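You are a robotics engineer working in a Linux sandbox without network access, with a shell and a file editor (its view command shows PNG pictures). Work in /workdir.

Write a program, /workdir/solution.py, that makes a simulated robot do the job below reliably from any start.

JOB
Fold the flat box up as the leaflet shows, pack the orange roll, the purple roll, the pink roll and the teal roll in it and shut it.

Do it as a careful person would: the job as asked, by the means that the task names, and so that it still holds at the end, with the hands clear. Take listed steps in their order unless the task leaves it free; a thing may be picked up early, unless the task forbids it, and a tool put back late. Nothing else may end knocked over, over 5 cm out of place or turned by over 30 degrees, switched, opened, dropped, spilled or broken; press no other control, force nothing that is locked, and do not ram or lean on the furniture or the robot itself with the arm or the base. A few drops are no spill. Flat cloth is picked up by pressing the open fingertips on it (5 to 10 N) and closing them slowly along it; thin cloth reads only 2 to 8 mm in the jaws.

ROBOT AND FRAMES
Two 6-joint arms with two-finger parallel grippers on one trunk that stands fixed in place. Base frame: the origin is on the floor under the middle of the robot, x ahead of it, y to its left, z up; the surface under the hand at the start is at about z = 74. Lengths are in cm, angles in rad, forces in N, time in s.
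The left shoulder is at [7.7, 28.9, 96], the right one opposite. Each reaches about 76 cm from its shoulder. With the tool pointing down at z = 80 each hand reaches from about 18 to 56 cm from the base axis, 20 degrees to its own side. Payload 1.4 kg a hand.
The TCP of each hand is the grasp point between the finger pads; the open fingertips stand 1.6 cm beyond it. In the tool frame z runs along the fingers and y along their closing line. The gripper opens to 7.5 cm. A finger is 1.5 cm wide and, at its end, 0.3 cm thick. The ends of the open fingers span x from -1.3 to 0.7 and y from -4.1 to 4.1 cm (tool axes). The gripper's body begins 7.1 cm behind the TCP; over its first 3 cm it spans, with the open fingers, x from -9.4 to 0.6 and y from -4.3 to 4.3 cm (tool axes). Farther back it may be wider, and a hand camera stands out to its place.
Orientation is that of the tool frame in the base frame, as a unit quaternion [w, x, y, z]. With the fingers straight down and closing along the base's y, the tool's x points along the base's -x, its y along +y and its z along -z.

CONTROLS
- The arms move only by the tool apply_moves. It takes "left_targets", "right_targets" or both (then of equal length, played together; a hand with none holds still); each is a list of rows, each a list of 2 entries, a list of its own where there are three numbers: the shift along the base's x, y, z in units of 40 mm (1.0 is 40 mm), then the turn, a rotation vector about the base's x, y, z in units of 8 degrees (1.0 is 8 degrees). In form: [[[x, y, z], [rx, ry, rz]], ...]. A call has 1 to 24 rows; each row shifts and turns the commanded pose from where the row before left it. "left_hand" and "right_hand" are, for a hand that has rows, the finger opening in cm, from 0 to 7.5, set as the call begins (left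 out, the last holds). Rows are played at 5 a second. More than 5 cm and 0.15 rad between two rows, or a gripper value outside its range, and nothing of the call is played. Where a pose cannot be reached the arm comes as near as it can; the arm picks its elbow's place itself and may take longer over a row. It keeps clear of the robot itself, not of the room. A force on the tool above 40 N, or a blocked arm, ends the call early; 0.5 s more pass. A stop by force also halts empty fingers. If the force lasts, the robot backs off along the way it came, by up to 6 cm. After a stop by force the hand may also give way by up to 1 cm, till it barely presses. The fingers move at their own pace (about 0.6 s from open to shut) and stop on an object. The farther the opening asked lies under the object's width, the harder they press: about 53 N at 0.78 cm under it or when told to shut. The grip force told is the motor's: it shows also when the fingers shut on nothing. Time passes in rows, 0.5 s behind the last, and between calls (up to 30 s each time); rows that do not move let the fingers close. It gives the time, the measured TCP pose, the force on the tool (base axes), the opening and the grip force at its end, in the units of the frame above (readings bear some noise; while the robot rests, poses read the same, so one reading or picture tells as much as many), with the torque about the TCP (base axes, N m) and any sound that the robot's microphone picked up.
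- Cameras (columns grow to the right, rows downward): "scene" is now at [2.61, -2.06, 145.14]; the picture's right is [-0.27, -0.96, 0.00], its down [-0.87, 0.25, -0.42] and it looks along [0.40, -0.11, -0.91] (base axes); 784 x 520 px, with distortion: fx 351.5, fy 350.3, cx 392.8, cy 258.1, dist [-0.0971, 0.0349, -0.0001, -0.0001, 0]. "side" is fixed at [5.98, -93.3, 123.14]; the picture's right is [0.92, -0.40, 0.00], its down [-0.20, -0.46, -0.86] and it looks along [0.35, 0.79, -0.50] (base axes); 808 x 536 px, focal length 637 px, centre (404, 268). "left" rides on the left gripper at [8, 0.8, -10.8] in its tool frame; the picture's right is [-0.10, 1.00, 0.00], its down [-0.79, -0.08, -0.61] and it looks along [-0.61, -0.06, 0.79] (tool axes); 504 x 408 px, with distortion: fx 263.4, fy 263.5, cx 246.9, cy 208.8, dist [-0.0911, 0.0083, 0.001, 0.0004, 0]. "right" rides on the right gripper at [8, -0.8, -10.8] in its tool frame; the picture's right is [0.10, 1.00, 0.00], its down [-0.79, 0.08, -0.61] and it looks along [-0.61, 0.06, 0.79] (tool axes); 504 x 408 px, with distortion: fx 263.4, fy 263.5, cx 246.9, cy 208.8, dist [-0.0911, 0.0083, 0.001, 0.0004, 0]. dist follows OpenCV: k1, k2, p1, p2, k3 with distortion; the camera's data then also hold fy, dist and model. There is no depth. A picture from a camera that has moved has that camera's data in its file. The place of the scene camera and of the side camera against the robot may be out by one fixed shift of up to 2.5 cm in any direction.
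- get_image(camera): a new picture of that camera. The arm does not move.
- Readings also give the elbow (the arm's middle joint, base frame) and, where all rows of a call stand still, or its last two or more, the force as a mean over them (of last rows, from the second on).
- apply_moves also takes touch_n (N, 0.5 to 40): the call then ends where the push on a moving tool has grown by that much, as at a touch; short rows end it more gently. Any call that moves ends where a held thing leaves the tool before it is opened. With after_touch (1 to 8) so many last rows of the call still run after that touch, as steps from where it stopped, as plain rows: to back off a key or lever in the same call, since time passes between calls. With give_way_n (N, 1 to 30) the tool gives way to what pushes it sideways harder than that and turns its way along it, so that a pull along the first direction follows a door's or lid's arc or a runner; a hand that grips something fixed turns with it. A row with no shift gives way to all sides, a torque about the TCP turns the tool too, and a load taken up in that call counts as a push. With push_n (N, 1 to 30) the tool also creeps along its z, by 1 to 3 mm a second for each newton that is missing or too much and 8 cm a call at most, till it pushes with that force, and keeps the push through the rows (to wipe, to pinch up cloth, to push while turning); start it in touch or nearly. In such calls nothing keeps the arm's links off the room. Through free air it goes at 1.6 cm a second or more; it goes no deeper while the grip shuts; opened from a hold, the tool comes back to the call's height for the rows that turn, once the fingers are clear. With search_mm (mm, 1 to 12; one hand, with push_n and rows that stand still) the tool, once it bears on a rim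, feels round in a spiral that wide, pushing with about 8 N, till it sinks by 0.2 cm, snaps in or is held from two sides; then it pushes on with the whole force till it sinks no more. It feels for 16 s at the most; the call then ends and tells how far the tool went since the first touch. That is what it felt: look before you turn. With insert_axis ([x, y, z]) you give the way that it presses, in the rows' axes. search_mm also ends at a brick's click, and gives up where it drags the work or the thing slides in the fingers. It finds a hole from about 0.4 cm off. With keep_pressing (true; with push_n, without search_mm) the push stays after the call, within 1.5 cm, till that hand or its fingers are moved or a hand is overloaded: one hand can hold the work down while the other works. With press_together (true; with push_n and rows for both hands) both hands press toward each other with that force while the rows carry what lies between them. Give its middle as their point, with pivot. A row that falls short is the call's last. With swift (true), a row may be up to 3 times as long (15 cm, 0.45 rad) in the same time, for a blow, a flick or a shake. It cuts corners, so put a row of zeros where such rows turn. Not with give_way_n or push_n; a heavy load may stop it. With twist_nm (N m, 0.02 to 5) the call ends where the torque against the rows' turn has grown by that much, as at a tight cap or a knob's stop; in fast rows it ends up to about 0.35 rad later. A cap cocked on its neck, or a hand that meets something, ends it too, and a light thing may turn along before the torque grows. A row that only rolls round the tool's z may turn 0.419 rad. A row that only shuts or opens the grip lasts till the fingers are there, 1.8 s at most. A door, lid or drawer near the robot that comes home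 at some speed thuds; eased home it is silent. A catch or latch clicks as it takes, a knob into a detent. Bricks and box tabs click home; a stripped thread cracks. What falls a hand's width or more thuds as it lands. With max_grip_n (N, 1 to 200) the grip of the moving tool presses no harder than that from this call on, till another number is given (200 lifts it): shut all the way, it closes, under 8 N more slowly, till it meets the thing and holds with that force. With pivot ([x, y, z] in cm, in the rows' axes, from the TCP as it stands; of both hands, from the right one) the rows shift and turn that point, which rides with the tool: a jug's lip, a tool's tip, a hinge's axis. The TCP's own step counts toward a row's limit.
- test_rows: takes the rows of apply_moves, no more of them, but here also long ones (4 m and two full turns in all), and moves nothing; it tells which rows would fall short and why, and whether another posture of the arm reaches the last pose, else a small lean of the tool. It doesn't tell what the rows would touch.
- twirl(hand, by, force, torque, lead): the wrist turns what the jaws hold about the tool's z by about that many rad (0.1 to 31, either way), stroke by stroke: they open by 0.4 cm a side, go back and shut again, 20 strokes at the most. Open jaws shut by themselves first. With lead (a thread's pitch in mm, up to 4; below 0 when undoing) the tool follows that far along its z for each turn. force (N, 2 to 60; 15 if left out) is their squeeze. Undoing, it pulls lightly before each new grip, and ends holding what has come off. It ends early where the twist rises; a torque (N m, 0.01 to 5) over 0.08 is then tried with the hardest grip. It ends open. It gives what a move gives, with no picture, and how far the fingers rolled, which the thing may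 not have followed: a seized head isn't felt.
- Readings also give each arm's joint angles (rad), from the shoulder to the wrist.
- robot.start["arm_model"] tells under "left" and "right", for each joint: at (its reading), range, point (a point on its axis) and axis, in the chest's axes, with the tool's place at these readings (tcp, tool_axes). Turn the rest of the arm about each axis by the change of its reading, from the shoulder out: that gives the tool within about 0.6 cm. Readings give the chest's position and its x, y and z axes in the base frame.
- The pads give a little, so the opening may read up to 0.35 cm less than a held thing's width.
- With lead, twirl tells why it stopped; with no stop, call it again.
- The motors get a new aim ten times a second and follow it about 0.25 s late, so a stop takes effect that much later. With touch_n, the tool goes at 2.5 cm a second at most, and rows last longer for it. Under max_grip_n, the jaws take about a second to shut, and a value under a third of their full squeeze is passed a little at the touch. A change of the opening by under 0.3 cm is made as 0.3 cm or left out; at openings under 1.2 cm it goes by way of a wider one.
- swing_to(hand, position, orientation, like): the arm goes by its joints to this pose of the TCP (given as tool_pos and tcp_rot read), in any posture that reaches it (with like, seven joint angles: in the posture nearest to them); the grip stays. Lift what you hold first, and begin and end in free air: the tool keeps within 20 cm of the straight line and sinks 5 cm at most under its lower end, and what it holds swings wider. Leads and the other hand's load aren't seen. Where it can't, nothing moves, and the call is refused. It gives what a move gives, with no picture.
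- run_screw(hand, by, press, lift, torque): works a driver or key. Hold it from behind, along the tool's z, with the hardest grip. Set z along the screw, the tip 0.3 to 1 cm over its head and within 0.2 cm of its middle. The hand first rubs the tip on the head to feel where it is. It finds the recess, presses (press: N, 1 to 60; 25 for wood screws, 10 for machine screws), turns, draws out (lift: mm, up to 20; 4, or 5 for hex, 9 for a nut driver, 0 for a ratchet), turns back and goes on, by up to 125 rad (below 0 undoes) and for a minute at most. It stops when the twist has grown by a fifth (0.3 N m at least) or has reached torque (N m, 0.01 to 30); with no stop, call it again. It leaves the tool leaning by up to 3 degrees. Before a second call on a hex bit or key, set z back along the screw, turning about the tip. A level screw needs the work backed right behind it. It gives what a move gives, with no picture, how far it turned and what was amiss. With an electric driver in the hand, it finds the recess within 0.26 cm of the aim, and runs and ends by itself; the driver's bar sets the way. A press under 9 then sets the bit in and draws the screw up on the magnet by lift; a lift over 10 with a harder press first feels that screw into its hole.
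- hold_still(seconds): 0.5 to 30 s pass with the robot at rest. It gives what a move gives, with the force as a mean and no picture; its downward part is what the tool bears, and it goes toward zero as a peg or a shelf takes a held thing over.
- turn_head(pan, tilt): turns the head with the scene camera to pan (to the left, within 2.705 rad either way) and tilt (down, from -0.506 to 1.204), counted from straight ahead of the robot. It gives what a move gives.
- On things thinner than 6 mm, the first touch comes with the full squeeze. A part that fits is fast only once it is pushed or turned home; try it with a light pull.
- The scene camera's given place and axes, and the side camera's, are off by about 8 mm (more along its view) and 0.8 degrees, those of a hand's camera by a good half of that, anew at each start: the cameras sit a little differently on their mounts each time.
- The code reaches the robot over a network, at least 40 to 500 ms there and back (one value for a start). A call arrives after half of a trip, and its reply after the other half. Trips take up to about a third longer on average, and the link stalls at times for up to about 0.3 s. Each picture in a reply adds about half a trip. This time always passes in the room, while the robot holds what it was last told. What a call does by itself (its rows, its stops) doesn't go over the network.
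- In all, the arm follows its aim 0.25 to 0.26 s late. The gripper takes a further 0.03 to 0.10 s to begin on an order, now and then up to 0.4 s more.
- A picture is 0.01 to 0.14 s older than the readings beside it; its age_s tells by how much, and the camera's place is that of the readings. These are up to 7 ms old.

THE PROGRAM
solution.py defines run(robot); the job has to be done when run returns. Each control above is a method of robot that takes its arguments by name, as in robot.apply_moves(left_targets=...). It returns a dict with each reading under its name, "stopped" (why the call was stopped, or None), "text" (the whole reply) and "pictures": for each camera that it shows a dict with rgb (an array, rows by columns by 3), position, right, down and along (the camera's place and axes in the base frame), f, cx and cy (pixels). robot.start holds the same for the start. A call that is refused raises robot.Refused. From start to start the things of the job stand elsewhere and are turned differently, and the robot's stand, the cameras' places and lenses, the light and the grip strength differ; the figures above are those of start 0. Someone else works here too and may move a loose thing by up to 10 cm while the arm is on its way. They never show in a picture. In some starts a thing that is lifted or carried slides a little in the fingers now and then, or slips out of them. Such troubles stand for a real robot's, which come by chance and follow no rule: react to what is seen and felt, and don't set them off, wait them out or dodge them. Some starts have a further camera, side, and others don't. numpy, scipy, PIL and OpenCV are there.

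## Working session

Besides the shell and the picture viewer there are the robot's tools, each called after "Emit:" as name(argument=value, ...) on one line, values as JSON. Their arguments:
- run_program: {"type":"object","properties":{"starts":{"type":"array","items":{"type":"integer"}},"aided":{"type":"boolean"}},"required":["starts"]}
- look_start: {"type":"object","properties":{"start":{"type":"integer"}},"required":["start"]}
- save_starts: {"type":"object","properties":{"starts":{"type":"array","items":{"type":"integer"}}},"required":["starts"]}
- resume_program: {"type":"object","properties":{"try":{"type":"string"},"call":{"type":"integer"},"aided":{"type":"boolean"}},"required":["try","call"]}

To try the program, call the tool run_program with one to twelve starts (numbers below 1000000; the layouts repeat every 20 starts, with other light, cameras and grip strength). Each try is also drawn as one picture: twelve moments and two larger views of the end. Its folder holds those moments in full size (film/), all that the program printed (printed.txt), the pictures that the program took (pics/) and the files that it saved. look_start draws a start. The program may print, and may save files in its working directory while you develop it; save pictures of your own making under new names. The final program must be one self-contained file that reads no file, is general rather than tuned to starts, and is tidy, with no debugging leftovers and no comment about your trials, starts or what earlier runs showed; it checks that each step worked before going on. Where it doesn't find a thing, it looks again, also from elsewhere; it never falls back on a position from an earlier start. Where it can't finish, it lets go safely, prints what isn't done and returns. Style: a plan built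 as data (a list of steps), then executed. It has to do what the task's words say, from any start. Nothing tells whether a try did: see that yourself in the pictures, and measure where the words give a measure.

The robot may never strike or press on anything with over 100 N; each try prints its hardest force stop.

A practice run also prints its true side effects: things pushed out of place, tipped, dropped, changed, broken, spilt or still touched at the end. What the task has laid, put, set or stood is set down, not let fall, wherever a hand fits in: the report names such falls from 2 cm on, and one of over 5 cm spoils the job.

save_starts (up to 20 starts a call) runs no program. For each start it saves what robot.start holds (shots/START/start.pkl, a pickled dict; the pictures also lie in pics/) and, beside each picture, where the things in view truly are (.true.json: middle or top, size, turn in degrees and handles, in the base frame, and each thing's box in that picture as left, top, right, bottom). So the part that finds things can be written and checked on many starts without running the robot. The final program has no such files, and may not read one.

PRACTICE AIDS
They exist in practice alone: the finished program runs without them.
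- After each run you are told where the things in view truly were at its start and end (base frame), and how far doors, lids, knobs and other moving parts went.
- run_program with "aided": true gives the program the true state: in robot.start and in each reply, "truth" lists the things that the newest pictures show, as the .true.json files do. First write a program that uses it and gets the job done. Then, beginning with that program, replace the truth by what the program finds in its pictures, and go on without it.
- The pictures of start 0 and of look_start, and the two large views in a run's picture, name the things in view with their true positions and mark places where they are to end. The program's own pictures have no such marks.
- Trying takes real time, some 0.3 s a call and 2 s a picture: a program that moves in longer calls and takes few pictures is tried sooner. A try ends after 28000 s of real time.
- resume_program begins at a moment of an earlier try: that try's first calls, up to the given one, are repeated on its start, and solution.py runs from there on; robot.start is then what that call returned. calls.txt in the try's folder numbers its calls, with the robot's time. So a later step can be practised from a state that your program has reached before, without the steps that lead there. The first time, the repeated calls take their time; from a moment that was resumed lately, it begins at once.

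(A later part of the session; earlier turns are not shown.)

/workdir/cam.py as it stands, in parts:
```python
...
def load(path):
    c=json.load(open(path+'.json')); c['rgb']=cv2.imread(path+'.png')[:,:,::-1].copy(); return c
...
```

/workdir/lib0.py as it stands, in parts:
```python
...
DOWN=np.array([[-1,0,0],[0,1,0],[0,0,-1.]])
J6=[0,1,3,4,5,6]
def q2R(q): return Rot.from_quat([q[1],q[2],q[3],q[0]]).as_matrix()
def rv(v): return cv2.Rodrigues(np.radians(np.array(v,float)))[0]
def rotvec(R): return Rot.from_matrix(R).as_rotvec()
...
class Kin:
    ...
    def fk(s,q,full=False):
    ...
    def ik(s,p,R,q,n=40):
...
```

Emit:
run_program(starts=[18])

```text
start 18: the program ran to its end; ended at 206 s after 149 calls; force stops 0; side effects: none; picture: runs/004_start18/film.png
truly, at the start (base frame, cm): flat box middle [39.5, -10.4, 74.1], turned 173.0 degrees; orange roll middle [35.6, 22.7, 75.5], turned -141.0 degrees; flat box inside top [39.4, -10.5, 74.3], turned 173.0 degrees; purple roll middle [35.4, 14.1, 75.5], turned -106.0 degrees; pink roll middle [44.2, 22.6, 75.5], turned -71.0 degrees; teal roll middle [44.0, 14.0, 75.5], turned -36.0 degrees; flat box right side middle [29.4, -9.2, 74.1], turned to 0.0 degrees (shut 90.0, open 0.0); flat box right front ear middle [30.7, 1.5, 74.1], turned to 0.0 degrees (shut 90.0, open 0.0); label roll tray middle [39.8, 18.4, 74.6], turned -91.0 degrees; flat box right back ear middle [28.2, -19.7, 74.1], turned to 0.0 degrees (shut 90.0, open 0.0); flat box front wall middle [40.7, 0.2, 74.1], turned to -0.0 degrees (shut 90.0, open 0.0); flat box wall top middle [40.9, 2.5, 74.1], turned to 0.0 degrees (shut 90.0, open 0.0); flat box back wall middle [38.2, -20.9, 74.1], turned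 to -0.0 degrees (shut 90.0, open 0.0); flat box inner wall middle [41.2, 4.7, 74.1], turned to 0.0 degrees (shut 90.0, open 0.0); flat box right lid wing middle [27.9, -30.2, 74.1], turned to 0.0 degrees (shut 90.0, open 0.0); flat box left side middle [49.5, -11.5, 74.1], turned to 0.0 degrees (shut 90.0, open 0.0)
truly, at the end (base frame, cm): flat box middle [39.5, -10.4, 74.1], turned 173.0 degrees; orange roll middle [35.6, 22.7, 75.5], turned -141.0 degrees; flat box inside top [39.4, -10.5, 74.3], turned 173.0 degrees; purple roll middle [35.4, 14.1, 75.5], turned -106.0 degrees; pink roll middle [44.2, 22.6, 75.5], turned -71.0 degrees; teal roll middle [44.0, 14.0, 75.5], turned -36.0 degrees; flat box back wall middle [38.2, -20.9, 74.1], turned to -0.0 degrees (shut 90.0, open 0.0); flat box right back ear middle [28.2, -19.7, 74.1], turned to 0.0 degrees (shut 90.0, open 0.0); flat box right lid wing middle [27.9, -30.2, 74.1], turned to 0.0 degrees (shut 90.0, open 0.0); flat box lid middle [37.1, -31.0, 74.1], turned to 0.0 degrees (shut 90.0, open 0.0); label roll tray middle [39.8, 18.4, 74.6], turned -91.0 degrees; flat box left lid wing middle [46.2, -32.3, 74.1], turned to 0.0 degrees (shut 90.0, open 0.0); flat box left back ear middle [48.3, -22.0, 74.1], turned to 0.0 degrees (shut 90.0, open 0.0); flat box lid flap middle [36.0, -40.6, 74.1], turned to 0.0 degrees (shut 90.0, open 0.0); flat box right side middle [29.4, -9.2, 74.1], turned to 0.0 degrees (shut 90.0, open 0.0); flat box left side middle [49.5, -11.5, 74.1], turned to 0.0 degrees (shut 90.0, open 0.0)
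truly, parts that move: flat box right side turns from 90 (shut) to 0 (open) degrees: 0 at the start, 0 to 0 on the way, 0 at the end; flat box right front ear turns from 90 (shut) to 0 (open) degrees: 0 at the start, 0 to 0 on the way, 0 at the end; flat box right back ear turns from 90 (shut) to 0 (open) degrees: 0 at the start, 0 to 0 on the way, 0 at the end; flat box front wall turns from 90 (shut) to 0 (open) degrees: -0 at the start, -0 to -0 on the way, -0 at the end; flat box wall top turns from 90 (shut) to 0 (open) degrees: 0 at the start, 0 to 0 on the way, 0 at the end; flat box back wall turns from 90 (shut) to 0 (open) degrees: -0 at the start, -0 to -0 on the way, -0 at the end; flat box inner wall turns from 90 (shut) to 0 (open) degrees: 0 at the start, 0 to 0 on the way, 0 at the end; flat box right lid wing turns from 90 (shut) to 0 (open) degrees: 0 at the start, 0 to 0 on the way, 0 at the end
time_s: 205.9
left_tool_pos: [32.79, 24.4, 89.65]
left_tcp_rot: [-0.003, -0.003, 1.0, -0.005]
left_force: [-0.6, -0.1, -0.9]
left_torque: [-0.07, 0.01, 0.02]
left_opening: 7.52
left_finger_force: 0.1
left_joint angles: [0.173, 0.227, 0.0, 1.909, 1.011, 1.562, 0.176]
left_elbow: [13.8, 28.59, 121.7]
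right_tool_pos: [32.82, -25.0, 89.51]
right_tcp_rot: [-0.004, -0.004, 1.0, 0.004]
right_force: [-1.3, -1.2, -1.4]
right_torque: [0.01, -0.04, 0.02]
right_opening: 7.52
right_finger_force: 0.1
right_joint angles: [0.154, 0.229, 0.0, 1.915, 1.005, 1.56, 0.147]
right_elbow: [13.89, -28.79, 121.71]
left joints allow a turn about the tool's z of: [2.269, -1.92]
right joints allow a turn about the tool's z of: [1.92, -2.269]
chest position: [0.01, -0.02, 96.0]
chest axes: [[1.0, 0.0, 0.0], [0.0, 1.0, 0.0], [0.0, 0.0, 1.0]]
head pan, tilt: [0.021, 1.098]
{'stopped': None, 'text': 'right hand would fall short: row 1 (row 1: joint 4 at its end (1 is at the shoulder); short by 21.9 cm and 0.0 rad; no clear posture reaches the last pose from here)', 'right hand would fall short': 'row 1 (row 1: joint 4 at its end (1 is at the shoulder); short by 21.9 cm and 0.0 rad; no clear posture reaches the last pose from here)', 'pictures': {}}
```

```bash
cd /workdir; ls runs/*18
```

```text
calls.txt
film
film.png
log.pkl
pics
printed.txt
solution.py
```

```bash
cd /workdir; cat > a1.py <<'EOF'
from lib0 import *
np.set_printoptions(precision=3,suppress=True,linewidth=170)
log,st=pickle.load(open('runs/004_start18/log.pkl','rb'))
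for h in ('left','right'):
    k=Kin(st,h); E=[];T=[];F=[];Q=[];QC=[]
    for cmd,o in log:
        q=np.array(o[h+'_joint angles'])[J6]
        p,R,J,_=k.fk(q,True)
        pm=np.array(o[h+'_tool_pos']);Rm=q2R(o[h+'_tcp_rot'])
        F.append(np.r_[p-pm,np.degrees(rotvec(R@Rm.T))])
        qc,e=k.ik(*cmd[h],q); qm,_=k.ik(pm,Rm,q)
        E.append(qc-qm);Q.append(qm);QC.append(qc)
        J[:3]/=100
        T.append(J.T@np.r_[o[h+'_force'],o[h+'_torque']])
    E,T,F,Q,QC=map(np.array,(E,T,F,Q,QC))
    print(h,'fk err',F.mean(0),F.std(0))
    for j in range(6):
        a=np.polyfit(E[:52,j],T[:52,j],1);print(j,a,np.std(np.polyval(a,E[:52,j])-T[:52,j]),'range',np.percentile(E[:52,j],[5,25,75,95]))
    if h=='right':
        for i in range(1,22): print(i,E[i],Q[i]-Q[i-1])
        for i in range(52,len(log),2): print(i,log[i][0][h][0],np.array(log[i][1][h+'_tool_pos'])-log[i][0][h][0],E[i],log[i][1][h+'_force'])
EOF
python3 a1.py
```

```text
left fk err [ 0.015 -0.033 -0.004 -0.01  -0.005 -0.027] [0.025 0.023 0.023 0.05  0.073 0.076]
0 [-12.976  -0.082] 0.25033755656489665 range [-0.016 -0.011  0.001  0.008]
1 [15.062  0.053] 0.21903264605696082 range [-0.031 -0.02   0.023  0.025]
2 [-61.601   0.149] 0.5284816160835754 range [-0.024 -0.015  0.016  0.023]
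3 [23.675  0.133] 0.6651316744295338 range [-0.034 -0.02   0.012  0.027]
4 [-1.121 -0.005] 0.11281935946808651 range [-0.028 -0.018  0.021  0.029]
5 [-2.503 -0.005] 0.06806066679690888 range [-0.032 -0.02   0.017  0.023]
right fk err [ 0.001 -0.03   0.003  0.009  0.001 -0.033] [0.027 0.027 0.023 0.062 0.069 0.061]
0 [-16.097   0.028] 0.2061819777522611 range [-0.008 -0.004  0.006  0.009]
1 [9.156 0.047] 0.33384866842639754 range [-0.028 -0.022  0.021  0.029]
2 [-49.615   0.008] 0.44630375887513474 range [-0.03  -0.015  0.018  0.023]
3 [15.811  0.011] 0.6328699294269726 range [-0.03  -0.018  0.016  0.029]
4 [-1.45 -0.02] 0.10638310422491214 range [-0.026 -0.019  0.015  0.025]
5 [-2.149  0.006] 0.05999230655275223 range [-0.026 -0.019  0.015  0.026]
1 [-0.006 -0.027  0.019 -0.024 -0.019  0.02 ] [-0.132 -0.005  0.102 -0.423 -0.188  0.431]
2 [-0.007 -0.024  0.014 -0.014 -0.018  0.013] [ 0.001 -0.003  0.005 -0.01  -0.001  0.006]
3 [ 0.007 -0.024  0.018  0.01   0.016 -0.019] [ 0.3   -0.01   0.066  0.17   0.125 -0.846]
4 [-0.004  0.009 -0.019  0.017 -0.021  0.023] [-0.331  0.002 -0.06   0.057 -0.217  0.433]
5 [ 0.008  0.012  0.018 -0.03   0.016  0.023] [ 0.134  0.154  0.049 -0.441  0.053  0.378]
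6 [ 0.007  0.02  -0.018  0.024 -0.019 -0.026] [ 0.095  0.148 -0.293  0.387 -0.061 -0.457]
7 [ 0.006  0.018 -0.014  0.009 -0.016 -0.011] [ 0.001  0.003 -0.004  0.015 -0.003 -0.015]
8 [ 0.005 -0.023  0.022 -0.025  0.013 -0.021] [ 0.004 -0.367  0.361 -0.217  0.055 -0.334]
9 [-0.001  0.019 -0.018  0.025  0.026  0.   ] [-0.112  0.582 -0.572  0.354  0.352 -0.03 ]
10 [ 0.009 -0.033  0.023  0.01   0.019  0.037] [ 0.134 -0.278  0.137  0.092  0.123  1.039]
11 [-0.001 -0.029  0.021  0.    -0.018 -0.019] [-0.119 -0.193  0.192 -0.153 -0.391 -1.061]
12 [-0.    -0.026  0.018  0.002 -0.016 -0.014] [-0.001 -0.002  0.003 -0.002 -0.003 -0.005]
13 [0.01  0.015 0.006 0.015 0.02  0.032] [0.269 0.027 0.057 0.061 0.378 0.591]
14 [-0.    -0.022  0.024 -0.02  -0.022 -0.015] [-0.028 -0.166  0.086 -0.034 -0.212 -0.129]
15 [-0.002 -0.006  0.021 -0.044 -0.025 -0.034] [-0.252 -0.041  0.422 -0.536 -0.105 -0.463]
16 [ 0.009  0.022 -0.02   0.036  0.02   0.024] [ 0.193  0.445 -0.806  0.745  0.326  0.226]
17 [ 0.009  0.019 -0.015  0.014  0.013  0.015] [ 0.001  0.003 -0.004  0.022  0.007  0.009]
18 [-0.009 -0.033  0.024 -0.025 -0.022  0.013] [-0.111 -0.041  0.234 -0.518 -0.38   0.352]
19 [ 0.006 -0.015 -0.011  0.017 -0.018 -0.025] [ 0.05   0.005 -0.277  0.363 -0.058 -0.584]
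20 [-0.003  0.021  0.012 -0.018 -0.018 -0.013] [-0.128  0.036  0.262 -0.114 -0.099 -0.083]
21 [-0.007 -0.026 -0.014 -0.015  0.024  0.02 ] [-0.125 -0.082 -0.07  -0.099  0.393  0.491]
52 [ 33.25 -25.    90.  ] [0.43 0.08 0.05] [ 0.006 -0.002  0.007  0.009  0.014  0.014] [-0.1, -0.7, 0.8]
54 [ 33.75 -25.    90.  ] [-0.05  0.08  0.06] [ 0.003  0.015 -0.014  0.014  0.014  0.011] [-3.0, -1.2, -1.4]
56 [ 34.25 -25.    90.  ] [-0.15  0.14  0.14] [ 0.001  0.021 -0.018  0.014  0.014  0.009] [-3.1, -1.0, -0.7]
58 [ 34.75 -25.    90.  ] [-0.17  0.14  0.15] [ 0.002  0.02  -0.017  0.012  0.014  0.005] [-4.2, -0.4, -0.4]
60 [ 34.75 -25.    90.  ] [0.14 0.2  0.16] [ 0.001  0.01  -0.004  0.01   0.014  0.007] [-0.9, -0.3, -1.2]
62 [ 34.25 -25.    90.  ] [0.52 0.23 0.06] [ 0.001 -0.008  0.015  0.005  0.012  0.007] [2.5, 0.1, -0.2]
64 [ 33.75 -25.    90.  ] [ 0.44  0.17 -0.28] [ 0.003 -0.026  0.02  -0.     0.013  0.009] [3.8, 1.0, -0.7]
66 [ 33.25 -25.    90.  ] [ 0.27  0.08 -0.29] [ 0.004 -0.023  0.015 -0.002  0.012  0.01 ] [4.0, -0.4, 0.0]
68 [ 32.75 -25.    90.  ] [ 0.25 -0.01 -0.23] [ 0.007 -0.021  0.015 -0.004  0.012  0.015] [4.4, 0.4, 0.4]
70 [ 32.25 -25.    90.  ] [ 0.25 -0.02 -0.19] [ 0.007 -0.023  0.017 -0.007  0.012  0.014] [3.3, -0.1, 0.3]
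72 [ 31.75 -25.    90.  ] [ 0.19 -0.02 -0.12] [ 0.008 -0.022  0.018 -0.011  0.012  0.012] [3.2, 0.2, -0.4]
74 [ 31.25 -25.    90.  ] [ 0.08 -0.05 -0.13] [ 0.008 -0.021  0.016 -0.013  0.013  0.014] [3.3, -0.3, 0.2]
76 [ 31.25 -25.    90.  ] [-0.15  0.06 -0.12] [ 0.003 -0.012  0.005 -0.01   0.013  0.009] [1.1, 0.9, -0.4]
78 [ 31.75 -25.    90.  ] [-0.63  0.07 -0.11] [ 0.001  0.006 -0.015 -0.007  0.013  0.005] [-1.5, -0.7, -1.1]
80 [ 32.25 -25.    90.  ] [-0.59  0.06  0.15] [ 0.002  0.019 -0.017 -0.005  0.013  0.004] [-3.2, -1.0, -0.4]
82 [ 32.75 -25.    90.  ] [-0.54  0.15  0.08] [-0.001  0.016 -0.017 -0.003  0.013  0.001] [-3.8, -0.6, -0.5]
84 [ 33.   -24.75  90.  ] [-0.45  0.02  0.17] [ 0.003  0.02  -0.017 -0.001  0.012  0.007] [-3.6, -0.1, -1.7]
86 [ 33.   -24.25  90.  ] [-0.41 -0.12  0.13] [ 0.007  0.017 -0.016 -0.001  0.012  0.013] [-3.2, -2.1, -0.8]
88 [ 33.   -23.75  90.  ] [-0.43 -0.13  0.09] [ 0.007  0.017 -0.018  0.001  0.012  0.013] [-2.6, -0.6, 0.0]
90 [ 33.   -23.25  90.  ] [-0.35 -0.14  0.17] [ 0.008  0.019 -0.017  0.002  0.013  0.014] [-2.6, -1.4, -0.9]
92 [ 33.   -23.25  90.  ] [-0.25  0.08  0.16] [ 0.002  0.014 -0.011  0.001  0.013  0.008] [-2.2, -0.6, -1.3]
94 [ 33.   -23.75  90.  ] [-0.18  0.37  0.16] [-0.006  0.011 -0.007  0.002  0.011 -0.009] [-0.7, -0.1, -0.4]
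96 [ 33.   -24.25  90.  ] [-0.04  0.35  0.14] [-0.004  0.007 -0.002  0.001  0.011 -0.014] [-1.2, 0.4, 0.5]
98 [ 33.   -24.75  90.  ] [0.02 0.39 0.12] [-0.005  0.004  0.001  0.001  0.011 -0.015] [-0.2, 1.0, -0.3]
100 [ 33.   -25.25  90.  ] [0.09 0.4  0.13] [-0.005  0.002  0.004  0.     0.011 -0.015] [0.5, -0.5, 0.0]
102 [ 33.   -25.75  90.  ] [0.18 0.45 0.13] [-0.007 -0.002  0.009 -0.001  0.009 -0.015] [1.0, 0.3, -0.6]
104 [ 33.   -26.25  90.  ] [0.25 0.41 0.11] [-0.006 -0.005  0.011 -0.001  0.009 -0.016] [0.9, 0.9, 0.5]
106 [ 33.   -26.75  90.  ] [0.27 0.43 0.1 ] [-0.006 -0.005  0.012 -0.001  0.009 -0.016] [2.6, 0.3, 0.7]
108 [ 33.   -26.75  90.  ] [0.28 0.21 0.09] [ 0.    -0.005  0.011 -0.001  0.01  -0.006] [2.2, -0.1, 0.9]
110 [ 33.   -26.25  90.  ] [ 0.27 -0.04  0.1 ] [ 0.007 -0.004  0.01  -0.001  0.009  0.009] [1.6, -1.1, -0.1]
112 [ 33.   -25.75  90.  ] [ 0.17 -0.11  0.08] [ 0.008 -0.     0.004  0.001  0.009  0.014] [0.9, -0.8, 1.2]
114 [ 33.   -25.25  90.  ] [ 0.14 -0.11  0.1 ] [ 0.008 -0.     0.005 -0.001  0.01   0.014] [0.3, -0.2, 0.4]
116 [ 33.   -25.    90.25] [ 0.07 -0.08 -0.15] [ 0.007 -0.001 -0.005  0.009  0.01   0.013] [-0.5, -0.2, -0.6]
118 [ 33.   -25.    90.75] [-0.27 -0.11 -0.55] [ 0.006 -0.006 -0.018  0.013  0.01   0.012] [-1.4, -1.8, -1.1]
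120 [ 33.   -25.    91.25] [-0.15 -0.08 -0.61] [ 0.006 -0.01  -0.015  0.014  0.01   0.012] [-0.7, -1.4, -0.4]
122 [ 33.   -25.    91.75] [-0.27 -0.07 -0.8 ] [ 0.006 -0.015 -0.018  0.015  0.011  0.012] [-1.0, -0.8, -3.2]
124 [ 33.   -25.    91.75] [-0.24 -0.07 -0.57] [ 0.006 -0.016 -0.008  0.003  0.011  0.012] [-0.5, -1.4, -1.8]
126 [ 33.   -25.    91.25] [-0.17 -0.05 -0.08] [ 0.005 -0.01   0.006 -0.012  0.009  0.009] [1.5, 0.4, -0.4]
128 [ 33.   -25.    90.75] [0.22 0.01 0.34] [ 0.005 -0.005  0.02  -0.015  0.01   0.011] [1.3, -0.5, 0.9]
130 [ 33.   -25.    90.25] [0.22 0.01 0.46] [ 0.005  0.002  0.017 -0.014  0.009  0.011] [1.7, -1.4, 0.6]
132 [ 33.   -25.    89.75] [0.29 0.03 0.61] [ 0.005  0.005  0.02  -0.016  0.011  0.013] [0.2, -0.3, 1.6]
134 [ 33.   -25.    89.25] [0.18 0.03 0.64] [ 0.004  0.012  0.014 -0.014  0.01   0.012] [0.6, -0.9, 1.1]
136 [ 33.   -25.    88.75] [0.3  0.05 0.85] [ 0.004  0.02   0.015 -0.013  0.009  0.01 ] [0.0, -0.3, 1.7]
138 [ 33.   -25.    88.25] [0.26 0.04 0.86] [ 0.004  0.02   0.014 -0.015  0.009  0.01 ] [-0.4, 0.1, 2.9]
140 [ 33.   -25.    88.25] [0.34 0.05 0.61] [ 0.004  0.014  0.012 -0.006  0.009  0.012] [-0.5, -0.6, 1.0]
142 [ 33.   -25.    88.75] [0.28 0.04 0.11] [ 0.004  0.009 -0.004  0.014  0.009  0.012] [-0.2, 0.5, 1.0]
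144 [ 33.   -25.    89.25] [-0.14 -0.01 -0.32] [ 0.004  0.002 -0.016  0.016  0.01   0.012] [-0.7, -0.9, -0.3]
146 [ 33.   -25.    89.75] [-0.18 -0.01 -0.48] [ 0.003 -0.004 -0.016  0.016  0.009  0.009] [-1.5, -0.5, -1.0]
```

```bash
cd /workdir; cat > lib1.py <<'EOF'
FRIC=np.array([.0065,.020,.0165,.015,.015,.014])
HANDS=('left','right')
def interp(a,b,t):
    return a[0]+(b[0]-a[0])*t, cv2.Rodrigues(rotvec(b[1]@a[1].T)*t)[0]@a[1]
class Bot:
    def __init__(s,robot,cmd=None):
        s.r=robot; s.o=st=robot.start; s.log=[]
        s.kin={h:Kin(st,h) for h in HANDS}
        s.cmd=cmd or {h:s.pose(h) for h in HANDS}
        s.goal={h:s.pose(h) for h in HANDS}
        s.ff={h:np.zeros(6) for h in HANDS}; s.n=0; s.T={}
        s.truth(st)
    def truth(s,o):
        for t in o.get('truth') or []: s.T[t['name'].replace('flat box ','')]=t
    def pose(s,h): return np.array(s.o[h+'_tool_pos']),q2R(s.o[h+'_tcp_rot'])
    def q(s,h): return s.kin[h].ik(*s.pose(h),np.array(s.o[h+'_joint angles'])[J6])[0]
    def look(s,c):
        o=s.r.get_image(camera=c); s.n+=1; s.truth(o); return o['pictures'][c]
    def move(s,step=2.,turn=.09,grip=None,hold=0,force=None,**W):
        kw=W.pop('kw',{})
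        W={h:(w if isinstance(w,list) else [w]) for h,w in W.items()}
        path={h:[] for h in W}; prev={h:s.goal[h] for h in W}
        for i in range(max(map(len,W.values()))):
            nx={h:(np.array(w[min(i,len(w)-1)][0],float),w[min(i,len(w)-1)][1]) for h,w in W.items()}
            n=max(int(max(1,np.ceil(np.linalg.norm(nx[h][0]-prev[h][0])/step),np.ceil(np.linalg.norm(rotvec(nx[h][1]@prev[h][1].T))/turn))) for h in W)
            for h in W: path[h]+=[interp(prev[h],nx[h],(k+1)/n) for k in range(n)]
            prev=nx
        rows={}
        for h,P in path.items():
            k=s.kin[h]; q=k.ik(*s.goal[h],s.q(h))[0]; c=s.cmd[h]; rows[h]=[]
            for p,R in P+[P[-1]]*hold:
                q1,e=k.ik(p,R,q)
                if e>.1: raise RuntimeError(f'unreachable {h} {p} {e} {q1}')
                s.ff[h]=np.clip(s.ff[h]+np.clip((q1-q)*5,-FRIC,FRIC),-FRIC,FRIC); q=q1
                c1=k.fk(np.clip(q+s.ff[h],k.rng[:,0]+.003,k.rng[:,1]-.003))
                rows[h].append([list((c1[0]-c[0])/4),list(np.degrees(rotvec(c1[1]@c[1].T))/8)]); c=c1
            s.cmd[h]=c; s.goal[h]=P[-1]
        N=len(rows[h])
        for i in range(0,N,24):
            a={h+'_targets':r[i:i+24] for h,r in rows.items()}
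            for h,g in (grip or {}).items(): a[h+'_hand']=g
            if force: a['max_grip_n']=force
            s.o=o=s.r.apply_moves(**a,**kw); s.n+=1; s.truth(o)
            if o['stopped']: print('STOP',o['stopped'])
        s.log.append((dict(s.goal),dict(s.cmd),{k:v for k,v in o.items() if k!='pictures'}))
    def say(s,tag,hs=HANDS,parts=()):
        out=f'{s.n} {tag}:'
        for h in hs:
            p,R=s.pose(h); out+=f' {h[0]} dp{(p-s.goal[h][0]).round(2)} dr{np.degrees(rotvec(R@s.goal[h][1].T)).round(1)} F{s.o[h+"_force"]} o{s.o[h+"_opening"]}'
        out+=' | '+' '.join(f"{n}={s.T[n]['now']}" for n in parts if n in s.T)
        print(out,s.T['flat box']['centre'],s.T['flat box']['yaw'],s.T['flat box']['tilt'])
    def box(s):
        b=s.T['flat box']; s.Bo=np.array([b['centre'][0],b['centre'][1],74.]); s.BR=rv([0,0,b['yaw']+180])
    def P(s,p,R,tip=(0,0,1.6)):
        R=s.BR@R
        return s.Bo+s.BR@np.array(p,float)-R@np.array(tip,float),R
np.set_printoptions(suppress=True,linewidth=200)
EOF
cat > e2.py <<'EOF'
def run(robot):
    b=Bot(robot); b.box(); P=b.P
    RL=rv([-35,0,0])@rv([0,0,-60])@DOWN
    RR=rv([0,15,0])@rv([0,0,90])@DOWN
    b.move(left=P((0,12,14),RL),right=P((13.5,-3,12),RR),grip=dict(left=0,right=0),force=20)
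    b.move(left=P((0,5,2),RL),right=P((13.5,-3,2),RR)); b.say('hover')
    b.look('right');b.look('left');b.look('side')
    b.move(left=P((0,5,-1.5),RL),right=P((13.5,-3,-.5),RR),step=.5); b.say('down',parts=['left side'])
    b.look('right')
    for x in (12.5,11.5,10.5):
        b.move(right=P((x,-3,-.3),RR),step=.3); b.say(f'x{x}',parts=['left side'])
    b.look('right')
    for a,r in ((10,2.4),(20,2.4),(35,2.5),(50,2.6),(70,2.8),(90,3),(100,3)):
        a=np.radians(a)
        b.move(right=P((8.5+r*np.cos(a),-3,r*np.sin(a)),RR),step=.3); b.say(f'a{np.degrees(a):.0f}',parts=['left side'])
    b.look('right');b.look('side');b.say('',parts=['left side'])
    b.move(right=P((13,-3,4),RR),step=.5); b.say('back',parts=['left side'])
    b.look('right');b.look('side');b.say('',parts=['left side'])
EOF
cat lib0.py lib1.py e2.py > solution.py
```

```text
(no output)
```

Emit:
run_program(starts=[18], aided=true)

```text
start 18: the program crashed; ended at 0 s after 0 calls; force stops 0; side effects: none; picture: runs/005_start18/film.png
truly, at the start (base frame, cm): flat box middle [39.5, -10.4, 74.1], turned 173.0 degrees; orange roll middle [35.6, 22.7, 75.5], turned -141.0 degrees; flat box inside top [39.4, -10.5, 74.3], turned 173.0 degrees; purple roll middle [35.4, 14.1, 75.5], turned -106.0 degrees; pink roll middle [44.2, 22.6, 75.5], turned -71.0 degrees; teal roll middle [44.0, 14.0, 75.5], turned -36.0 degrees; flat box right side middle [29.4, -9.2, 74.1], turned to 0.0 degrees (shut 90.0, open 0.0); flat box right front ear middle [30.7, 1.5, 74.1], turned to 0.0 degrees (shut 90.0, open 0.0); label roll tray middle [39.8, 18.4, 74.6], turned -91.0 degrees; flat box right back ear middle [28.2, -19.7, 74.1], turned to 0.0 degrees (shut 90.0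, open 0.0); flat box front wall middle [40.7, 0.2, 74.1], turned to -0.0 degrees (shut 90.0, open 0.0); flat box wall top middle [40.9, 2.5, 74.1], turned to 0.0 degrees (shut 90.0, open 0.0); flat box back wall middle [38.2, -20.9, 74.1], turned to -0.0 degrees (shut 90.0, open 0.0); flat box inner wall middle [41.2, 4.7, 74.1], turned to 0.0 degrees (shut 90.0, open 0.0); flat box right lid wing middle [27.9, -30.2, 74.1], turned to 0.0 degrees (shut 90.0, open 0.0); flat box left side middle [49.5, -11.5, 74.1], turned to 0.0 degrees (shut 90.0, open 0.0)
truly, at the end (base frame, cm): flat box middle [39.5, -10.4, 74.1], turned 173.0 degrees; orange roll middle [35.6, 22.7, 75.5], turned -141.0 degrees; flat box inside top [39.4, -10.5, 74.3], turned 173.0 degrees; purple roll middle [35.4, 14.1, 75.5], turned -106.0 degrees; pink roll middle [44.2, 22.6, 75.5], turned -71.0 degrees; teal roll middle [44.0, 14.0, 75.5], turned -36.0 degrees; flat box right side middle [29.4, -9.2, 74.1], turned to 0.0 degrees (shut 90.0, open 0.0); flat box right front ear middle [30.7, 1.5, 74.1], turned to 0.0 degrees (shut 90.0, open 0.0); label roll tray middle [39.8, 18.4, 74.6], turned -91.0 degrees; flat box right back ear middle [28.2, -19.7, 74.1], turned to 0.0 degrees (shut 90.0, open 0.0); flat box front wall middle [40.7, 0.2, 74.1], turned to -0.0 degrees (shut 90.0, open 0.0); flat box wall top middle [40.9, 2.5, 74.1], turned to 0.0 degrees (shut 90.0, open 0.0); flat box back wall middle [38.2, -20.9, 74.1], turned to -0.0 degrees (shut 90.0, open 0.0); flat box inner wall middle [41.2, 4.7, 74.1], turned to 0.0 degrees (shut 90.0, open 0.0); flat box right lid wing middle [27.9, -30.2, 74.1], turned to 0.0 degrees (shut 90.0, open 0.0); flat box left side middle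 [49.5, -11.5, 74.1], turned to 0.0 degrees (shut 90.0, open 0.0)
truly, parts that move: flat box right side turns from 90 (shut) to 0 (open) degrees: 0 at the start, 0 to 0 on the way, 0 at the end; flat box right front ear turns from 90 (shut) to 0 (open) degrees: 0 at the start, 0 to 0 on the way, 0 at the end; flat box right back ear turns from 90 (shut) to 0 (open) degrees: 0 at the start, 0 to 0 on the way, 0 at the end; flat box front wall turns from 90 (shut) to 0 (open) degrees: -0 at the start, -0 to -0 on the way, -0 at the end; flat box wall top turns from 90 (shut) to 0 (open) degrees: 0 at the start, 0 to 0 on the way, 0 at the end; flat box back wall turns from 90 (shut) to 0 (open) degrees: -0 at the start, -0 to -0 on the way, -0 at the end; flat box inner wall turns from 90 (shut) to 0 (open) degrees: 0 at the start, 0 to 0 on the way, 0 at the end; flat box right lid wing turns from 90 (shut) to 0 (open) degrees: 0 at the start, 0 to 0 on the way, 0 at the end
Traceback (most recent call last):
  File "solution.py", line 99, in run
    b.move(left=P((0,12,14),RL),right=P((13.5,-3,12),RR),grip=dict(left=0,right=0),force=20)
    ~~~~~~^^^^^^^^^^^^^^^^^^^^^^^^^^^^^^^^^^^^^^^^^^^^^^^^^^^^^^^^^^^^^^^^^^^^^^^^^^^^^^^^^^
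  File "solution.py", line 70, in move
    if e>.1: raise RuntimeError(f'unreachable {h} {p} {e} {q1}')
             ^^^^^^^^^^^^^^^^^^^^^^^^^^^^^^^^^^^^^^^^^^^^^^^^^^^
RuntimeError: unreachable right [ 43.41368685 -12.41098598  91.36589968] 1.429218639282423 [ 0.43819661  0.93119002  0.75534834  1.53589     1.43704958 -0.51062596]
```

```bash
cd /workdir; cat > a2.py <<'EOF'
from lib0 import *
np.set_printoptions(precision=2,suppress=True,linewidth=170)
st=pickle.load(open('shots/0/start.pkl','rb'))
k=Kin(st,'right')
q0=np.array([0,.5,1.5,1.0,1.571,0])
print(k.fk(q0,True)[0],k.fk(q0,True)[3],k.rng)
for yaw in (0,90):
  for z in (74.3,79,86):
    print('yaw',yaw,'tip z',z)
    for r in range(15,80,5):
        ok=[]
        for a in range(-60,95,5):
            R=rv([0,-a,0])@rv([0,0,yaw])@DOWN
            p=np.array([6+r,-30,z])-R[:,2]*1.6
            q,e=k.ik(p,R,q0+[0,0,0,0,0,-np.radians(yaw)],60)
            if e<.05: ok.append(a)
        print('  r',r,(min(ok),max(ok)) if ok else None,end=';')
    print()
EOF
python3 a2.py
```

```text
[ 44.45 -30.01  90.  ] [[  5.98 -29.99  91.89]
 [  7.98 -29.99  95.98]
 [ 20.63 -30.   119.15]
 [ 45.41 -30.01 114.41]
 [ 50.37 -30.02 107.64]
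 [ 46.96 -30.01 103.59]] [[-2.58  3.02]
 [-1.54  2.06]
 [ 0.03  3.05]
 [-1.54  1.54]
 [ 0.03  3.11]
 [-2.06  2.06]]
yaw 0 tip z 74.3
  r 15 (-60, 20);  r 20 (-60, 30);  r 25 (-45, 40);  r 30 (-35, 55);  r 35 (-30, 60);  r 40 (-20, 65);  r 45 (-5, 70);  r 50 (5, 75);  r 55 (15, 80);  r 60 (25, 90);  r 65 (40, 90);  r 70 (50, 90);  r 75 (70, 90);
yaw 0 tip z 79
  r 15 (-60, 25);  r 20 (-55, 35);  r 25 (-45, 45);  r 30 (-35, 55);  r 35 (-25, 65);  r 40 (-15, 70);  r 45 (-5, 75);  r 50 (5, 80);  r 55 (15, 85);  r 60 (30, 90);  r 65 (40, 90);  r 70 (50, 90);  r 75 (70, 90);
yaw 0 tip z 86
  r 15 (-55, 45);  r 20 (-45, 50);  r 25 (-35, 55);  r 30 (-25, 60);  r 35 (-15, 75);  r 40 (-10, 75);  r 45 (0, 80);  r 50 (10, 85);  r 55 (20, 90);  r 60 (30, 90);  r 65 (40, 90);  r 70 (55, 90);  r 75 (70, 90);
yaw 90 tip z 74.3
  r 15 (-60, 80);  r 20 (-60, 20);  r 25 (-50, 35);  r 30 (-40, 50);  r 35 (-35, 55);  r 40 (-25, 60);  r 45 (-15, 65);  r 50 (-5, 70);  r 55 (5, 80);  r 60 (15, 85);  r 65 (30, 90);  r 70 (45, 90);  r 75 (65, 85);
yaw 90 tip z 79
  r 15 (-60, 90);  r 20 (-55, 25);  r 25 (-45, 35);  r 30 (-35, 50);  r 35 (-30, 60);  r 40 (-20, 65);  r 45 (-15, 70);  r 50 (-5, 75);  r 55 (5, 80);  r 60 (20, 90);  r 65 (30, 90);  r 70 (45, 90);  r 75 (60, 90);
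yaw 90 tip z 86
  r 15 (-50, 90);  r 20 (-40, 45);  r 25 (-35, 45);  r 30 (-30, 55);  r 35 (-20, 70);  r 40 (-15, 70);  r 45 (-5, 75);  r 50 (0, 80);  r 55 (10, 85);  r 60 (20, 90);  r 65 (35, 90);  r 70 (45, 90);  r 75 (60, 90);
```

```bash
cd /workdir; cat > e2.py <<'EOF'
def run(robot):
    b=Bot(robot); b.box(); P=b.P
    RL=rv([-35,0,0])@rv([0,0,-60])@DOWN
    for sg,name,lean in ((-1,'right side',-20),(1,'left side',0)):
        RR=rv([0,lean,0])@rv([0,0,90])@DOWN
        b.move(left=P((0,8,10),RL),right=P((sg*13.5,-3,8),RR),grip=dict(left=0,right=0),force=20)
        b.move(left=P((0,5,2),RL),right=P((sg*13.5,-3,2),RR)); b.say('hover')
        b.look('right');b.look('left');b.look('side')
        b.move(left=P((0,5,-1.5),RL),right=P((sg*13.5,-3,-.4),RR),step=.5); b.say('down',parts=[name])
        b.look('right')
        for x in (12.5,11.5,10.5):
            b.move(right=P((sg*x,-3,-.3),RR),step=.3); b.say(f'x{x}',parts=[name])
        b.look('right')
        for a,r in ((10,2.4),(20,2.4),(35,2.5),(50,2.6),(70,2.8),(90,3),(100,3)):
            a=np.radians(a)
            b.move(right=P((sg*(8.5+r*np.cos(a)),-3,r*np.sin(a)),RR),step=.3); b.say(f'a{np.degrees(a):.0f}',parts=[name])
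        b.look('right');b.look('side');b.say('',parts=[name])
        b.move(right=P((sg*13,-3,4),RR),step=.5); b.say('back',parts=[name])
        b.look('right');b.look('side');b.say('',parts=[name])
        b.move(right=P((sg*13,-3,8),RR))
EOF
cat lib0.py lib1.py e2.py > solution.py
```

```text
(no output)
```

Emit:
run_program(starts=[18], aided=true)

```text
start 18: the program ran to its end; ended at 50 s after 48 calls; force stops 0; side effects: none; picture: runs/006_start18/film.png
truly, at the start (base frame, cm): flat box middle [39.5, -10.4, 74.1], turned 173.0 degrees; orange roll middle [35.6, 22.7, 75.5], turned -141.0 degrees; flat box inside top [39.4, -10.5, 74.3], turned 173.0 degrees; purple roll middle [35.4, 14.1, 75.5], turned -106.0 degrees; pink roll middle [44.2, 22.6, 75.5], turned -71.0 degrees; teal roll middle [44.0, 14.0, 75.5], turned -36.0 degrees; flat box right side middle [29.4, -9.2, 74.1], turned to 0.0 degrees (shut 90.0, open 0.0); flat box right front ear middle [30.7, 1.5, 74.1], turned to 0.0 degrees (shut 90.0, open 0.0); label roll tray middle [39.8, 18.4, 74.6], turned -91.0 degrees; flat box right back ear middle [28.2, -19.7, 74.1], turned to 0.0 degrees (shut 90.0, open 0.0); flat box front wall middle [40.7, 0.2, 74.1], turned to -0.0 degrees (shut 90.0, open 0.0); flat box wall top middle [40.9, 2.5, 74.1], turned to 0.0 degrees (shut 90.0, open 0.0); flat box back wall middle [38.2, -20.9, 74.1], turned to -0.0 degrees (shut 90.0, open 0.0); flat box inner wall middle [41.2, 4.7, 74.1], turned to 0.0 degrees (shut 90.0, open 0.0); flat box right lid wing middle [27.9, -30.2, 74.1], turned to 0.0 degrees (shut 90.0, open 0.0); flat box left side middle [49.5, -11.5, 74.1], turned to 0.0 degrees (shut 90.0,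 open 0.0)
truly, at the end (base frame, cm): flat box middle [39.4, -10.4, 74.2], turned 174.0 degrees; orange roll middle [35.6, 22.7, 75.5], turned -141.0 degrees; flat box inside top [39.4, -10.6, 74.3], turned 174.0 degrees; purple roll middle [35.4, 14.1, 75.5], turned -106.0 degrees; pink roll middle [44.2, 22.6, 75.5], turned -71.0 degrees; teal roll middle [44.0, 14.0, 75.5], turned -36.0 degrees; flat box front wall middle [40.6, 0.2, 74.2], turned to 0.0 degrees (shut 90.0, open 0.0); flat box wall top middle [40.9, 2.4, 74.2], turned to -0.0 degrees (shut 90.0, open 0.0); flat box inner wall middle [41.1, 4.7, 74.2], turned to -0.0 degrees (shut 90.0, open 0.0); flat box left front ear middle [50.7, -0.8, 74.2], turned to 0.0 degrees (shut 90.0, open 0.0); flat box right front ear middle [30.6, 1.4, 74.2], turned to 0.0 degrees (shut 90.0, open 0.0); flat box left side middle [49.5, -11.5, 74.2], turned to 0.0 degrees (shut 90.0, open 0.0); flat box right side middle [29.4, -9.2, 74.2], turned to 0.0 degrees (shut 90.0, open 0.0); flat box back wall middle [38.2, -20.9, 74.2], turned to -0.0 degrees (shut 90.0, open 0.0); flat box left back ear middle [48.3, -22.0, 74.2], turned to 0.0 degrees (shut 90.0, open 0.0); label roll tray middle [39.8, 18.4, 74.6], turned -91.0 degrees
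truly, parts that move: flat box right side turns from 90 (shut) to 0 (open) degrees: 0 at the start, 0 to 0 on the way, 0 at the end; flat box right front ear turns from 90 (shut) to 0 (open) degrees: 0 at the start, 0 to 0 on the way, 0 at the end; flat box right back ear turns from 90 (shut) to 0 (open) degrees: 0 at the start, 0 to 0 on the way, -0 at the end; flat box front wall turns from 90 (shut) to 0 (open) degrees: -0 at the start, -0 to -0 on the way, 0 at the end; flat box wall top turns from 90 (shut) to 0 (open) degrees: 0 at the start, 0 to 0 on the way, -0 at the end; flat box back wall turns from 90 (shut) to 0 (open) degrees: -0 at the start, -0 to -0 on the way, -0 at the end; flat box inner wall turns from 90 (shut) to 0 (open) degrees: 0 at the start, 0 to 0 on the way, -0 at the end; flat box right lid wing turns from 90 (shut) to 0 (open) degrees: 0 at the start, 0 to 0 on the way, 0 at the end
-6.8] o0.0 r dp[-11.93   3.18   6.22] dr[ 2.1 -7.9  2.7] F[-5.2, 0.0, 9.3] o0.0 | left side=0.0 [39.4, -10.4, 74.2] 174.0 0
32 x12.5: l dp[1.65 3.41 3.15] dr[ 2.9 -2.   3. ] F[5.0, -1.2, -4.1] o0.0 r dp[-10.97   3.1    6.12] dr[ 2.2 -8.   2.5] F[-3.1, 1.4, 6.7] o0.0 | left side=0.0 [39.4, -10.4, 74.2] 174.0 0
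33 x11.5: l dp[1.37 3.43 3.  ] dr[ 2.7 -1.5  2.8] F[2.9, 0.9, -5.0] o0.0 r dp[-10.53   2.94   5.62] dr[ 2.3 -8.3  1.4] F[-0.1, 0.9, 5.7] o0.0 | left side=0.0 [39.4, -10.4, 74.2] 174.0 0
34 x10.5: l dp[0.81 3.02 3.09] dr[ 1.7 -0.4  1.6] F[1.5, -0.2, -4.1] o0.0 r dp[-10.41   2.33   5.07] dr[ 0.8 -8.3  0.8] F[1.3, 1.1, 3.3] o0.0 | left side=0.0 [39.4, -10.4, 74.2] 174.0 0
36 a10: l dp[0.63 2.86 3.12] dr[ 1.8 -0.5  1.5] F[1.5, -0.5, -1.6] o0.0 r dp[-10.86   1.94   4.49] dr[ 0.2 -7.8  0.7] F[-1.8, 1.4, 0.2] o0.0 | left side=0.0 [39.4, -10.4, 74.2] 174.0 0
37 a20: l dp[0.41 2.62 3.2 ] dr[ 1. -0.  1.] F[1.2, -0.1, -2.4] o0.0 r dp[-11.02   1.78   4.31] dr[-0.1 -7.1  0.8] F[2.7, 0.5, -0.5] o0.0 | left side=0.0 [39.4, -10.4, 74.2] 174.0 0
38 a35: l dp[0.33 2.53 3.24] dr[0.7 0.1 0.8] F[0.9, -0.5, 0.5] o0.0 r dp[-11.38   1.54   4.08] dr[-0.8 -6.2  0.8] F[2.5, 1.4, -1.6] o0.0 | left side=0.0 [39.4, -10.4, 74.2] 174.0 0
39 a50: l dp[0.33 2.52 3.24] dr[0.7 0.1 0.8] F[0.3, -0.4, -1.7] o0.0 r dp[-11.38   1.48   4.03] dr[-1.  -5.9  0.8] F[2.9, 1.8, -1.6] o0.0 | left side=0.0 [39.4, -10.4, 74.2] 174.0 0
40 a70: l dp[0.32 2.51 3.25] dr[0.7 0.1 0.8] F[0.9, 0.0, -1.3] o0.0 r dp[-11.06   1.6    4.11] dr[-0.7 -6.9  0.7] F[2.8, 1.9, -1.0] o0.0 | left side=0.0 [39.4, -10.4, 74.2] 174.0 0
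41 a90: l dp[0.31 2.51 3.26] dr[0.7 0.1 0.8] F[0.7, -0.6, -1.6] o0.0 r dp[-10.91   1.74   4.17] dr[-0.4 -7.1  0.7] F[3.1, 2.7, -0.8] o0.0 | left side=0.0 [39.4, -10.4, 74.2] 174.0 0
42 a100: l dp[0.31 2.5  3.26] dr[0.7 0.1 0.8] F[1.1, 0.0, -1.0] o0.0 r dp[-10.97   1.67   4.15] dr[-0.8 -6.9  0.7] F[3.8, 1.8, -1.3] o0.0 | left side=0.0 [39.4, -10.4, 74.2] 174.0 0
44 : l dp[0.31 2.5  3.26] dr[0.7 0.1 0.8] F[1.1, 0.0, -1.0] o0.0 r dp[-10.97   1.67   4.15] dr[-0.8 -6.9  0.7] F[3.8, 1.8, -1.3] o0.0 | left side=0.0 [39.4, -10.4, 74.2] 174.0 0
45 back: l dp[0.3  2.48 3.28] dr[0.7 0.1 0.8] F[-0.4, -0.4, 0.2] o0.0 r dp[-11.06   1.13   4.24] dr[-1.  -7.5  0.4] F[-3.6, -0.9, 0.0] o0.0 | left side=0.0 [39.4, -10.4, 74.2] 174.0 0
47 : l dp[0.3  2.48 3.28] dr[0.7 0.1 0.8] F[-0.4, -0.4, 0.2] o0.0 r dp[-11.06   1.13   4.24] dr[-1.  -7.5  0.4] F[-3.6, -0.9, 0.0] o0.0 | left side=0.0 [39.4, -10.4, 74.2] 174.0 0
```

```bash
cd /workdir; head -24 runs/006_start18/printed.txt
```

```text
2 hover: l dp[-0.59  0.43 -0.27] dr[0.9 1.2 0.2] F[-3.2, 2.4, 0.1] o0.0 r dp[-0.45 -0.53 -0.18] dr[-1.2  0.4  0.4] F[-0.2, 0.2, 1.5] o0.0 |  [39.5, -10.4, 74.1] 173.0 0
6 down: l dp[-0.01 -0.03  2.54] dr[-0.3  0.2  0.8] F[-2.6, 4.9, 13.9] o0.0 r dp[-0.38 -0.36  0.28] dr[-0.8  0.1  0.4] F[-2.7, 0.8, 8.2] o0.0 | right side=0.0 [39.5, -10.4, 74.1] 173.0 0
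8 x12.5: l dp[-0.   -0.03  2.53] dr[-0.3  0.4  0.9] F[-2.9, 5.4, 13.4] o0.0 r dp[-1.26 -0.2   0.19] dr[-0.9  2.1  0.3] F[-9.9, -0.3, 11.8] o0.04 | right side=0.0 [39.5, -10.4, 74.1] 173.0 0
9 x11.5: l dp[-0.   -0.04  2.53] dr[-0.4  0.3  1. ] F[-2.6, 4.8, 13.2] o0.0 r dp[-2.18 -0.08  0.21] dr[-0.7  4.4  0.2] F[-11.3, -0.3, 14.5] o0.04 | right side=0.0 [39.5, -10.4, 74.1] 173.0 0
10 x10.5: l dp[ 0.01 -0.04  2.53] dr[-0.3  0.4  0.9] F[-2.4, 6.0, 13.4] o0.0 r dp[-3.09  0.08  0.21] dr[-0.3  6.6  0.3] F[-14.5, 0.8, 17.3] o0.04 | right side=0.0 [39.5, -10.4, 74.1] 173.0 0
12 a10: l dp[-0.   -0.05  2.54] dr[-0.5  0.5  0.9] F[-2.2, 4.8, 13.4] o0.0 r dp[-0.88  0.2  -0.13] dr[ 0.5  2.1 -0.5] F[1.0, 1.7, -1.8] o0.0 | right side=0.0 [39.5, -10.5, 74.1] 173.0 0
13 a20: l dp[-0.   -0.05  2.54] dr[-0.5  0.5  0.9] F[-3.0, 4.4, 12.5] o0.0 r dp[-0.49  0.24 -0.26] dr[ 0.6  1.5 -0.2] F[-0.2, -0.3, -2.9] o0.0 | right side=0.0 [39.5, -10.5, 74.1] 173.0 0
14 a35: l dp[-0.   -0.05  2.54] dr[-0.6  0.5  1.1] F[-1.8, 5.2, 13.5] o0.0 r dp[-0.43  0.25 -0.29] dr[0.8 1.2 0.1] F[-0.3, 0.7, -2.3] o0.0 | right side=0.0 [39.5, -10.5, 74.1] 173.0 0
15 a50: l dp[ 0.01 -0.06  2.54] dr[-0.6  0.6  0.9] F[-3.0, 5.1, 13.4] o0.0 r dp[-0.37  0.18 -0.26] dr[0.7 1.1 0.1] F[-0.1, 0.5, -1.8] o0.0 | right side=0.0 [39.5, -10.5, 74.1] 173.0 0
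16 a70: l dp[ 0.01 -0.06  2.54] dr[-0.6  0.6  0.9] F[-2.2, 5.1, 13.1] o0.0 r dp[-0.25  0.19 -0.18] dr[0.6 0.9 0.2] F[-0.8, 0.7, -2.5] o0.0 | right side=0.0 [39.5, -10.5, 74.1] 173.0 0
17 a90: l dp[ 0.01 -0.06  2.54] dr[-0.6  0.6  0.9] F[-3.1, 5.4, 12.9] o0.0 r dp[-0.31 -0.06 -0.28] dr[ 0.4  0.6 -0.1] F[0.3, 1.0, -2.7] o0.0 | right side=0.0 [39.5, -10.5, 74.1] 173.0 0
18 a100: l dp[ 0.01 -0.06  2.54] dr[-0.6  0.6  1. ] F[-2.8, 4.7, 13.2] o0.0 r dp[-0.26 -0.03 -0.11] dr[0.2 0.5 0.1] F[-2.7, -1.7, 0.4] o0.0 | right side=0.0 [39.5, -10.5, 74.1] 173.0 0
20 : l dp[ 0.01 -0.06  2.54] dr[-0.6  0.6  1. ] F[-2.8, 4.7, 13.2] o0.0 r dp[-0.26 -0.03 -0.11] dr[0.2 0.5 0.1] F[-2.7, -1.7, 0.4] o0.0 | right side=0.0 [39.5, -10.5, 74.1] 173.0 0
21 back: l dp[ 0.02 -0.06  2.54] dr[-0.6  0.6  1. ] F[-3.2, 4.8, 14.7] o0.0 r dp[-0.17 -0.12 -0.13] dr[-0.3  0.5 -0.1] F[1.8, 1.7, -1.7] o0.0 | right side=0.0 [39.5, -10.5, 74.1] 173.0 0
23 : l dp[ 0.02 -0.06  2.54] dr[-0.6  0.6  1. ] F[-3.2, 4.8, 14.7] o0.0 r dp[-0.17 -0.12 -0.13] dr[-0.3  0.5 -0.1] F[1.8, 1.7, -1.7] o0.0 | right side=0.0 [39.5, -10.5, 74.1] 173.0 0
26 hover: l dp[1.21 3.01 1.71] dr[ 2.3 -0.3  2.4] F[5.3, -0.5, -7.4] o0.0 r dp[-12.14   2.79   5.94] dr[ 1.3 -8.   2.2] F[-6.5, 0.4, 7.4] o0.0 |  [39.4, -10.4, 74.2] 174.0 0
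30 down: l dp[1.63 3.41 3.17] dr[ 2.9 -1.9  3. ] F[5.4, -0.5, -6.8] o0.0 r dp[-11.93   3.18   6.22] dr[ 2.1 -7.9  2.7] F[-5.2, 0.0, 9.3] o0.0 | left side=0.0 [39.4, -10.4, 74.2] 174.0 0
32 x12.5: l dp[1.65 3.41 3.15] dr[ 2.9 -2.   3. ] F[5.0, -1.2, -4.1] o0.0 r dp[-10.97   3.1    6.12] dr[ 2.2 -8.   2.5] F[-3.1, 1.4, 6.7] o0.0 | left side=0.0 [39.4, -10.4, 74.2] 174.0 0
33 x11.5: l dp[1.37 3.43 3.  ] dr[ 2.7 -1.5  2.8] F[2.9, 0.9, -5.0] o0.0 r dp[-10.53   2.94   5.62] dr[ 2.3 -8.3  1.4] F[-0.1, 0.9, 5.7] o0.0 | left side=0.0 [39.4, -10.4, 74.2] 174.0 0
34 x10.5: l dp[0.81 3.02 3.09] dr[ 1.7 -0.4  1.6] F[1.5, -0.2, -4.1] o0.0 r dp[-10.41   2.33   5.07] dr[ 0.8 -8.3  0.8] F[1.3, 1.1, 3.3] o0.0 | left side=0.0 [39.4, -10.4, 74.2] 174.0 0
36 a10: l dp[0.63 2.86 3.12] dr[ 1.8 -0.5  1.5] F[1.5, -0.5, -1.6] o0.0 r dp[-10.86   1.94   4.49] dr[ 0.2 -7.8  0.7] F[-1.8, 1.4, 0.2] o0.0 | left side=0.0 [39.4, -10.4, 74.2] 174.0 0
37 a20: l dp[0.41 2.62 3.2 ] dr[ 1. -0.  1.] F[1.2, -0.1, -2.4] o0.0 r dp[-11.02   1.78   4.31] dr[-0.1 -7.1  0.8] F[2.7, 0.5, -0.5] o0.0 | left side=0.0 [39.4, -10.4, 74.2] 174.0 0
38 a35: l dp[0.33 2.53 3.24] dr[0.7 0.1 0.8] F[0.9, -0.5, 0.5] o0.0 r dp[-11.38   1.54   4.08] dr[-0.8 -6.2  0.8] F[2.5, 1.4, -1.6] o0.0 | left side=0.0 [39.4, -10.4, 74.2] 174.0 0
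39 a50: l dp[0.33 2.52 3.24] dr[0.7 0.1 0.8] F[0.3, -0.4, -1.7] o0.0 r dp[-11.38   1.48   4.03] dr[-1.  -5.9  0.8] F[2.9, 1.8, -1.6] o0.0 | left side=0.0 [39.4, -10.4, 74.2] 174.0 0
```

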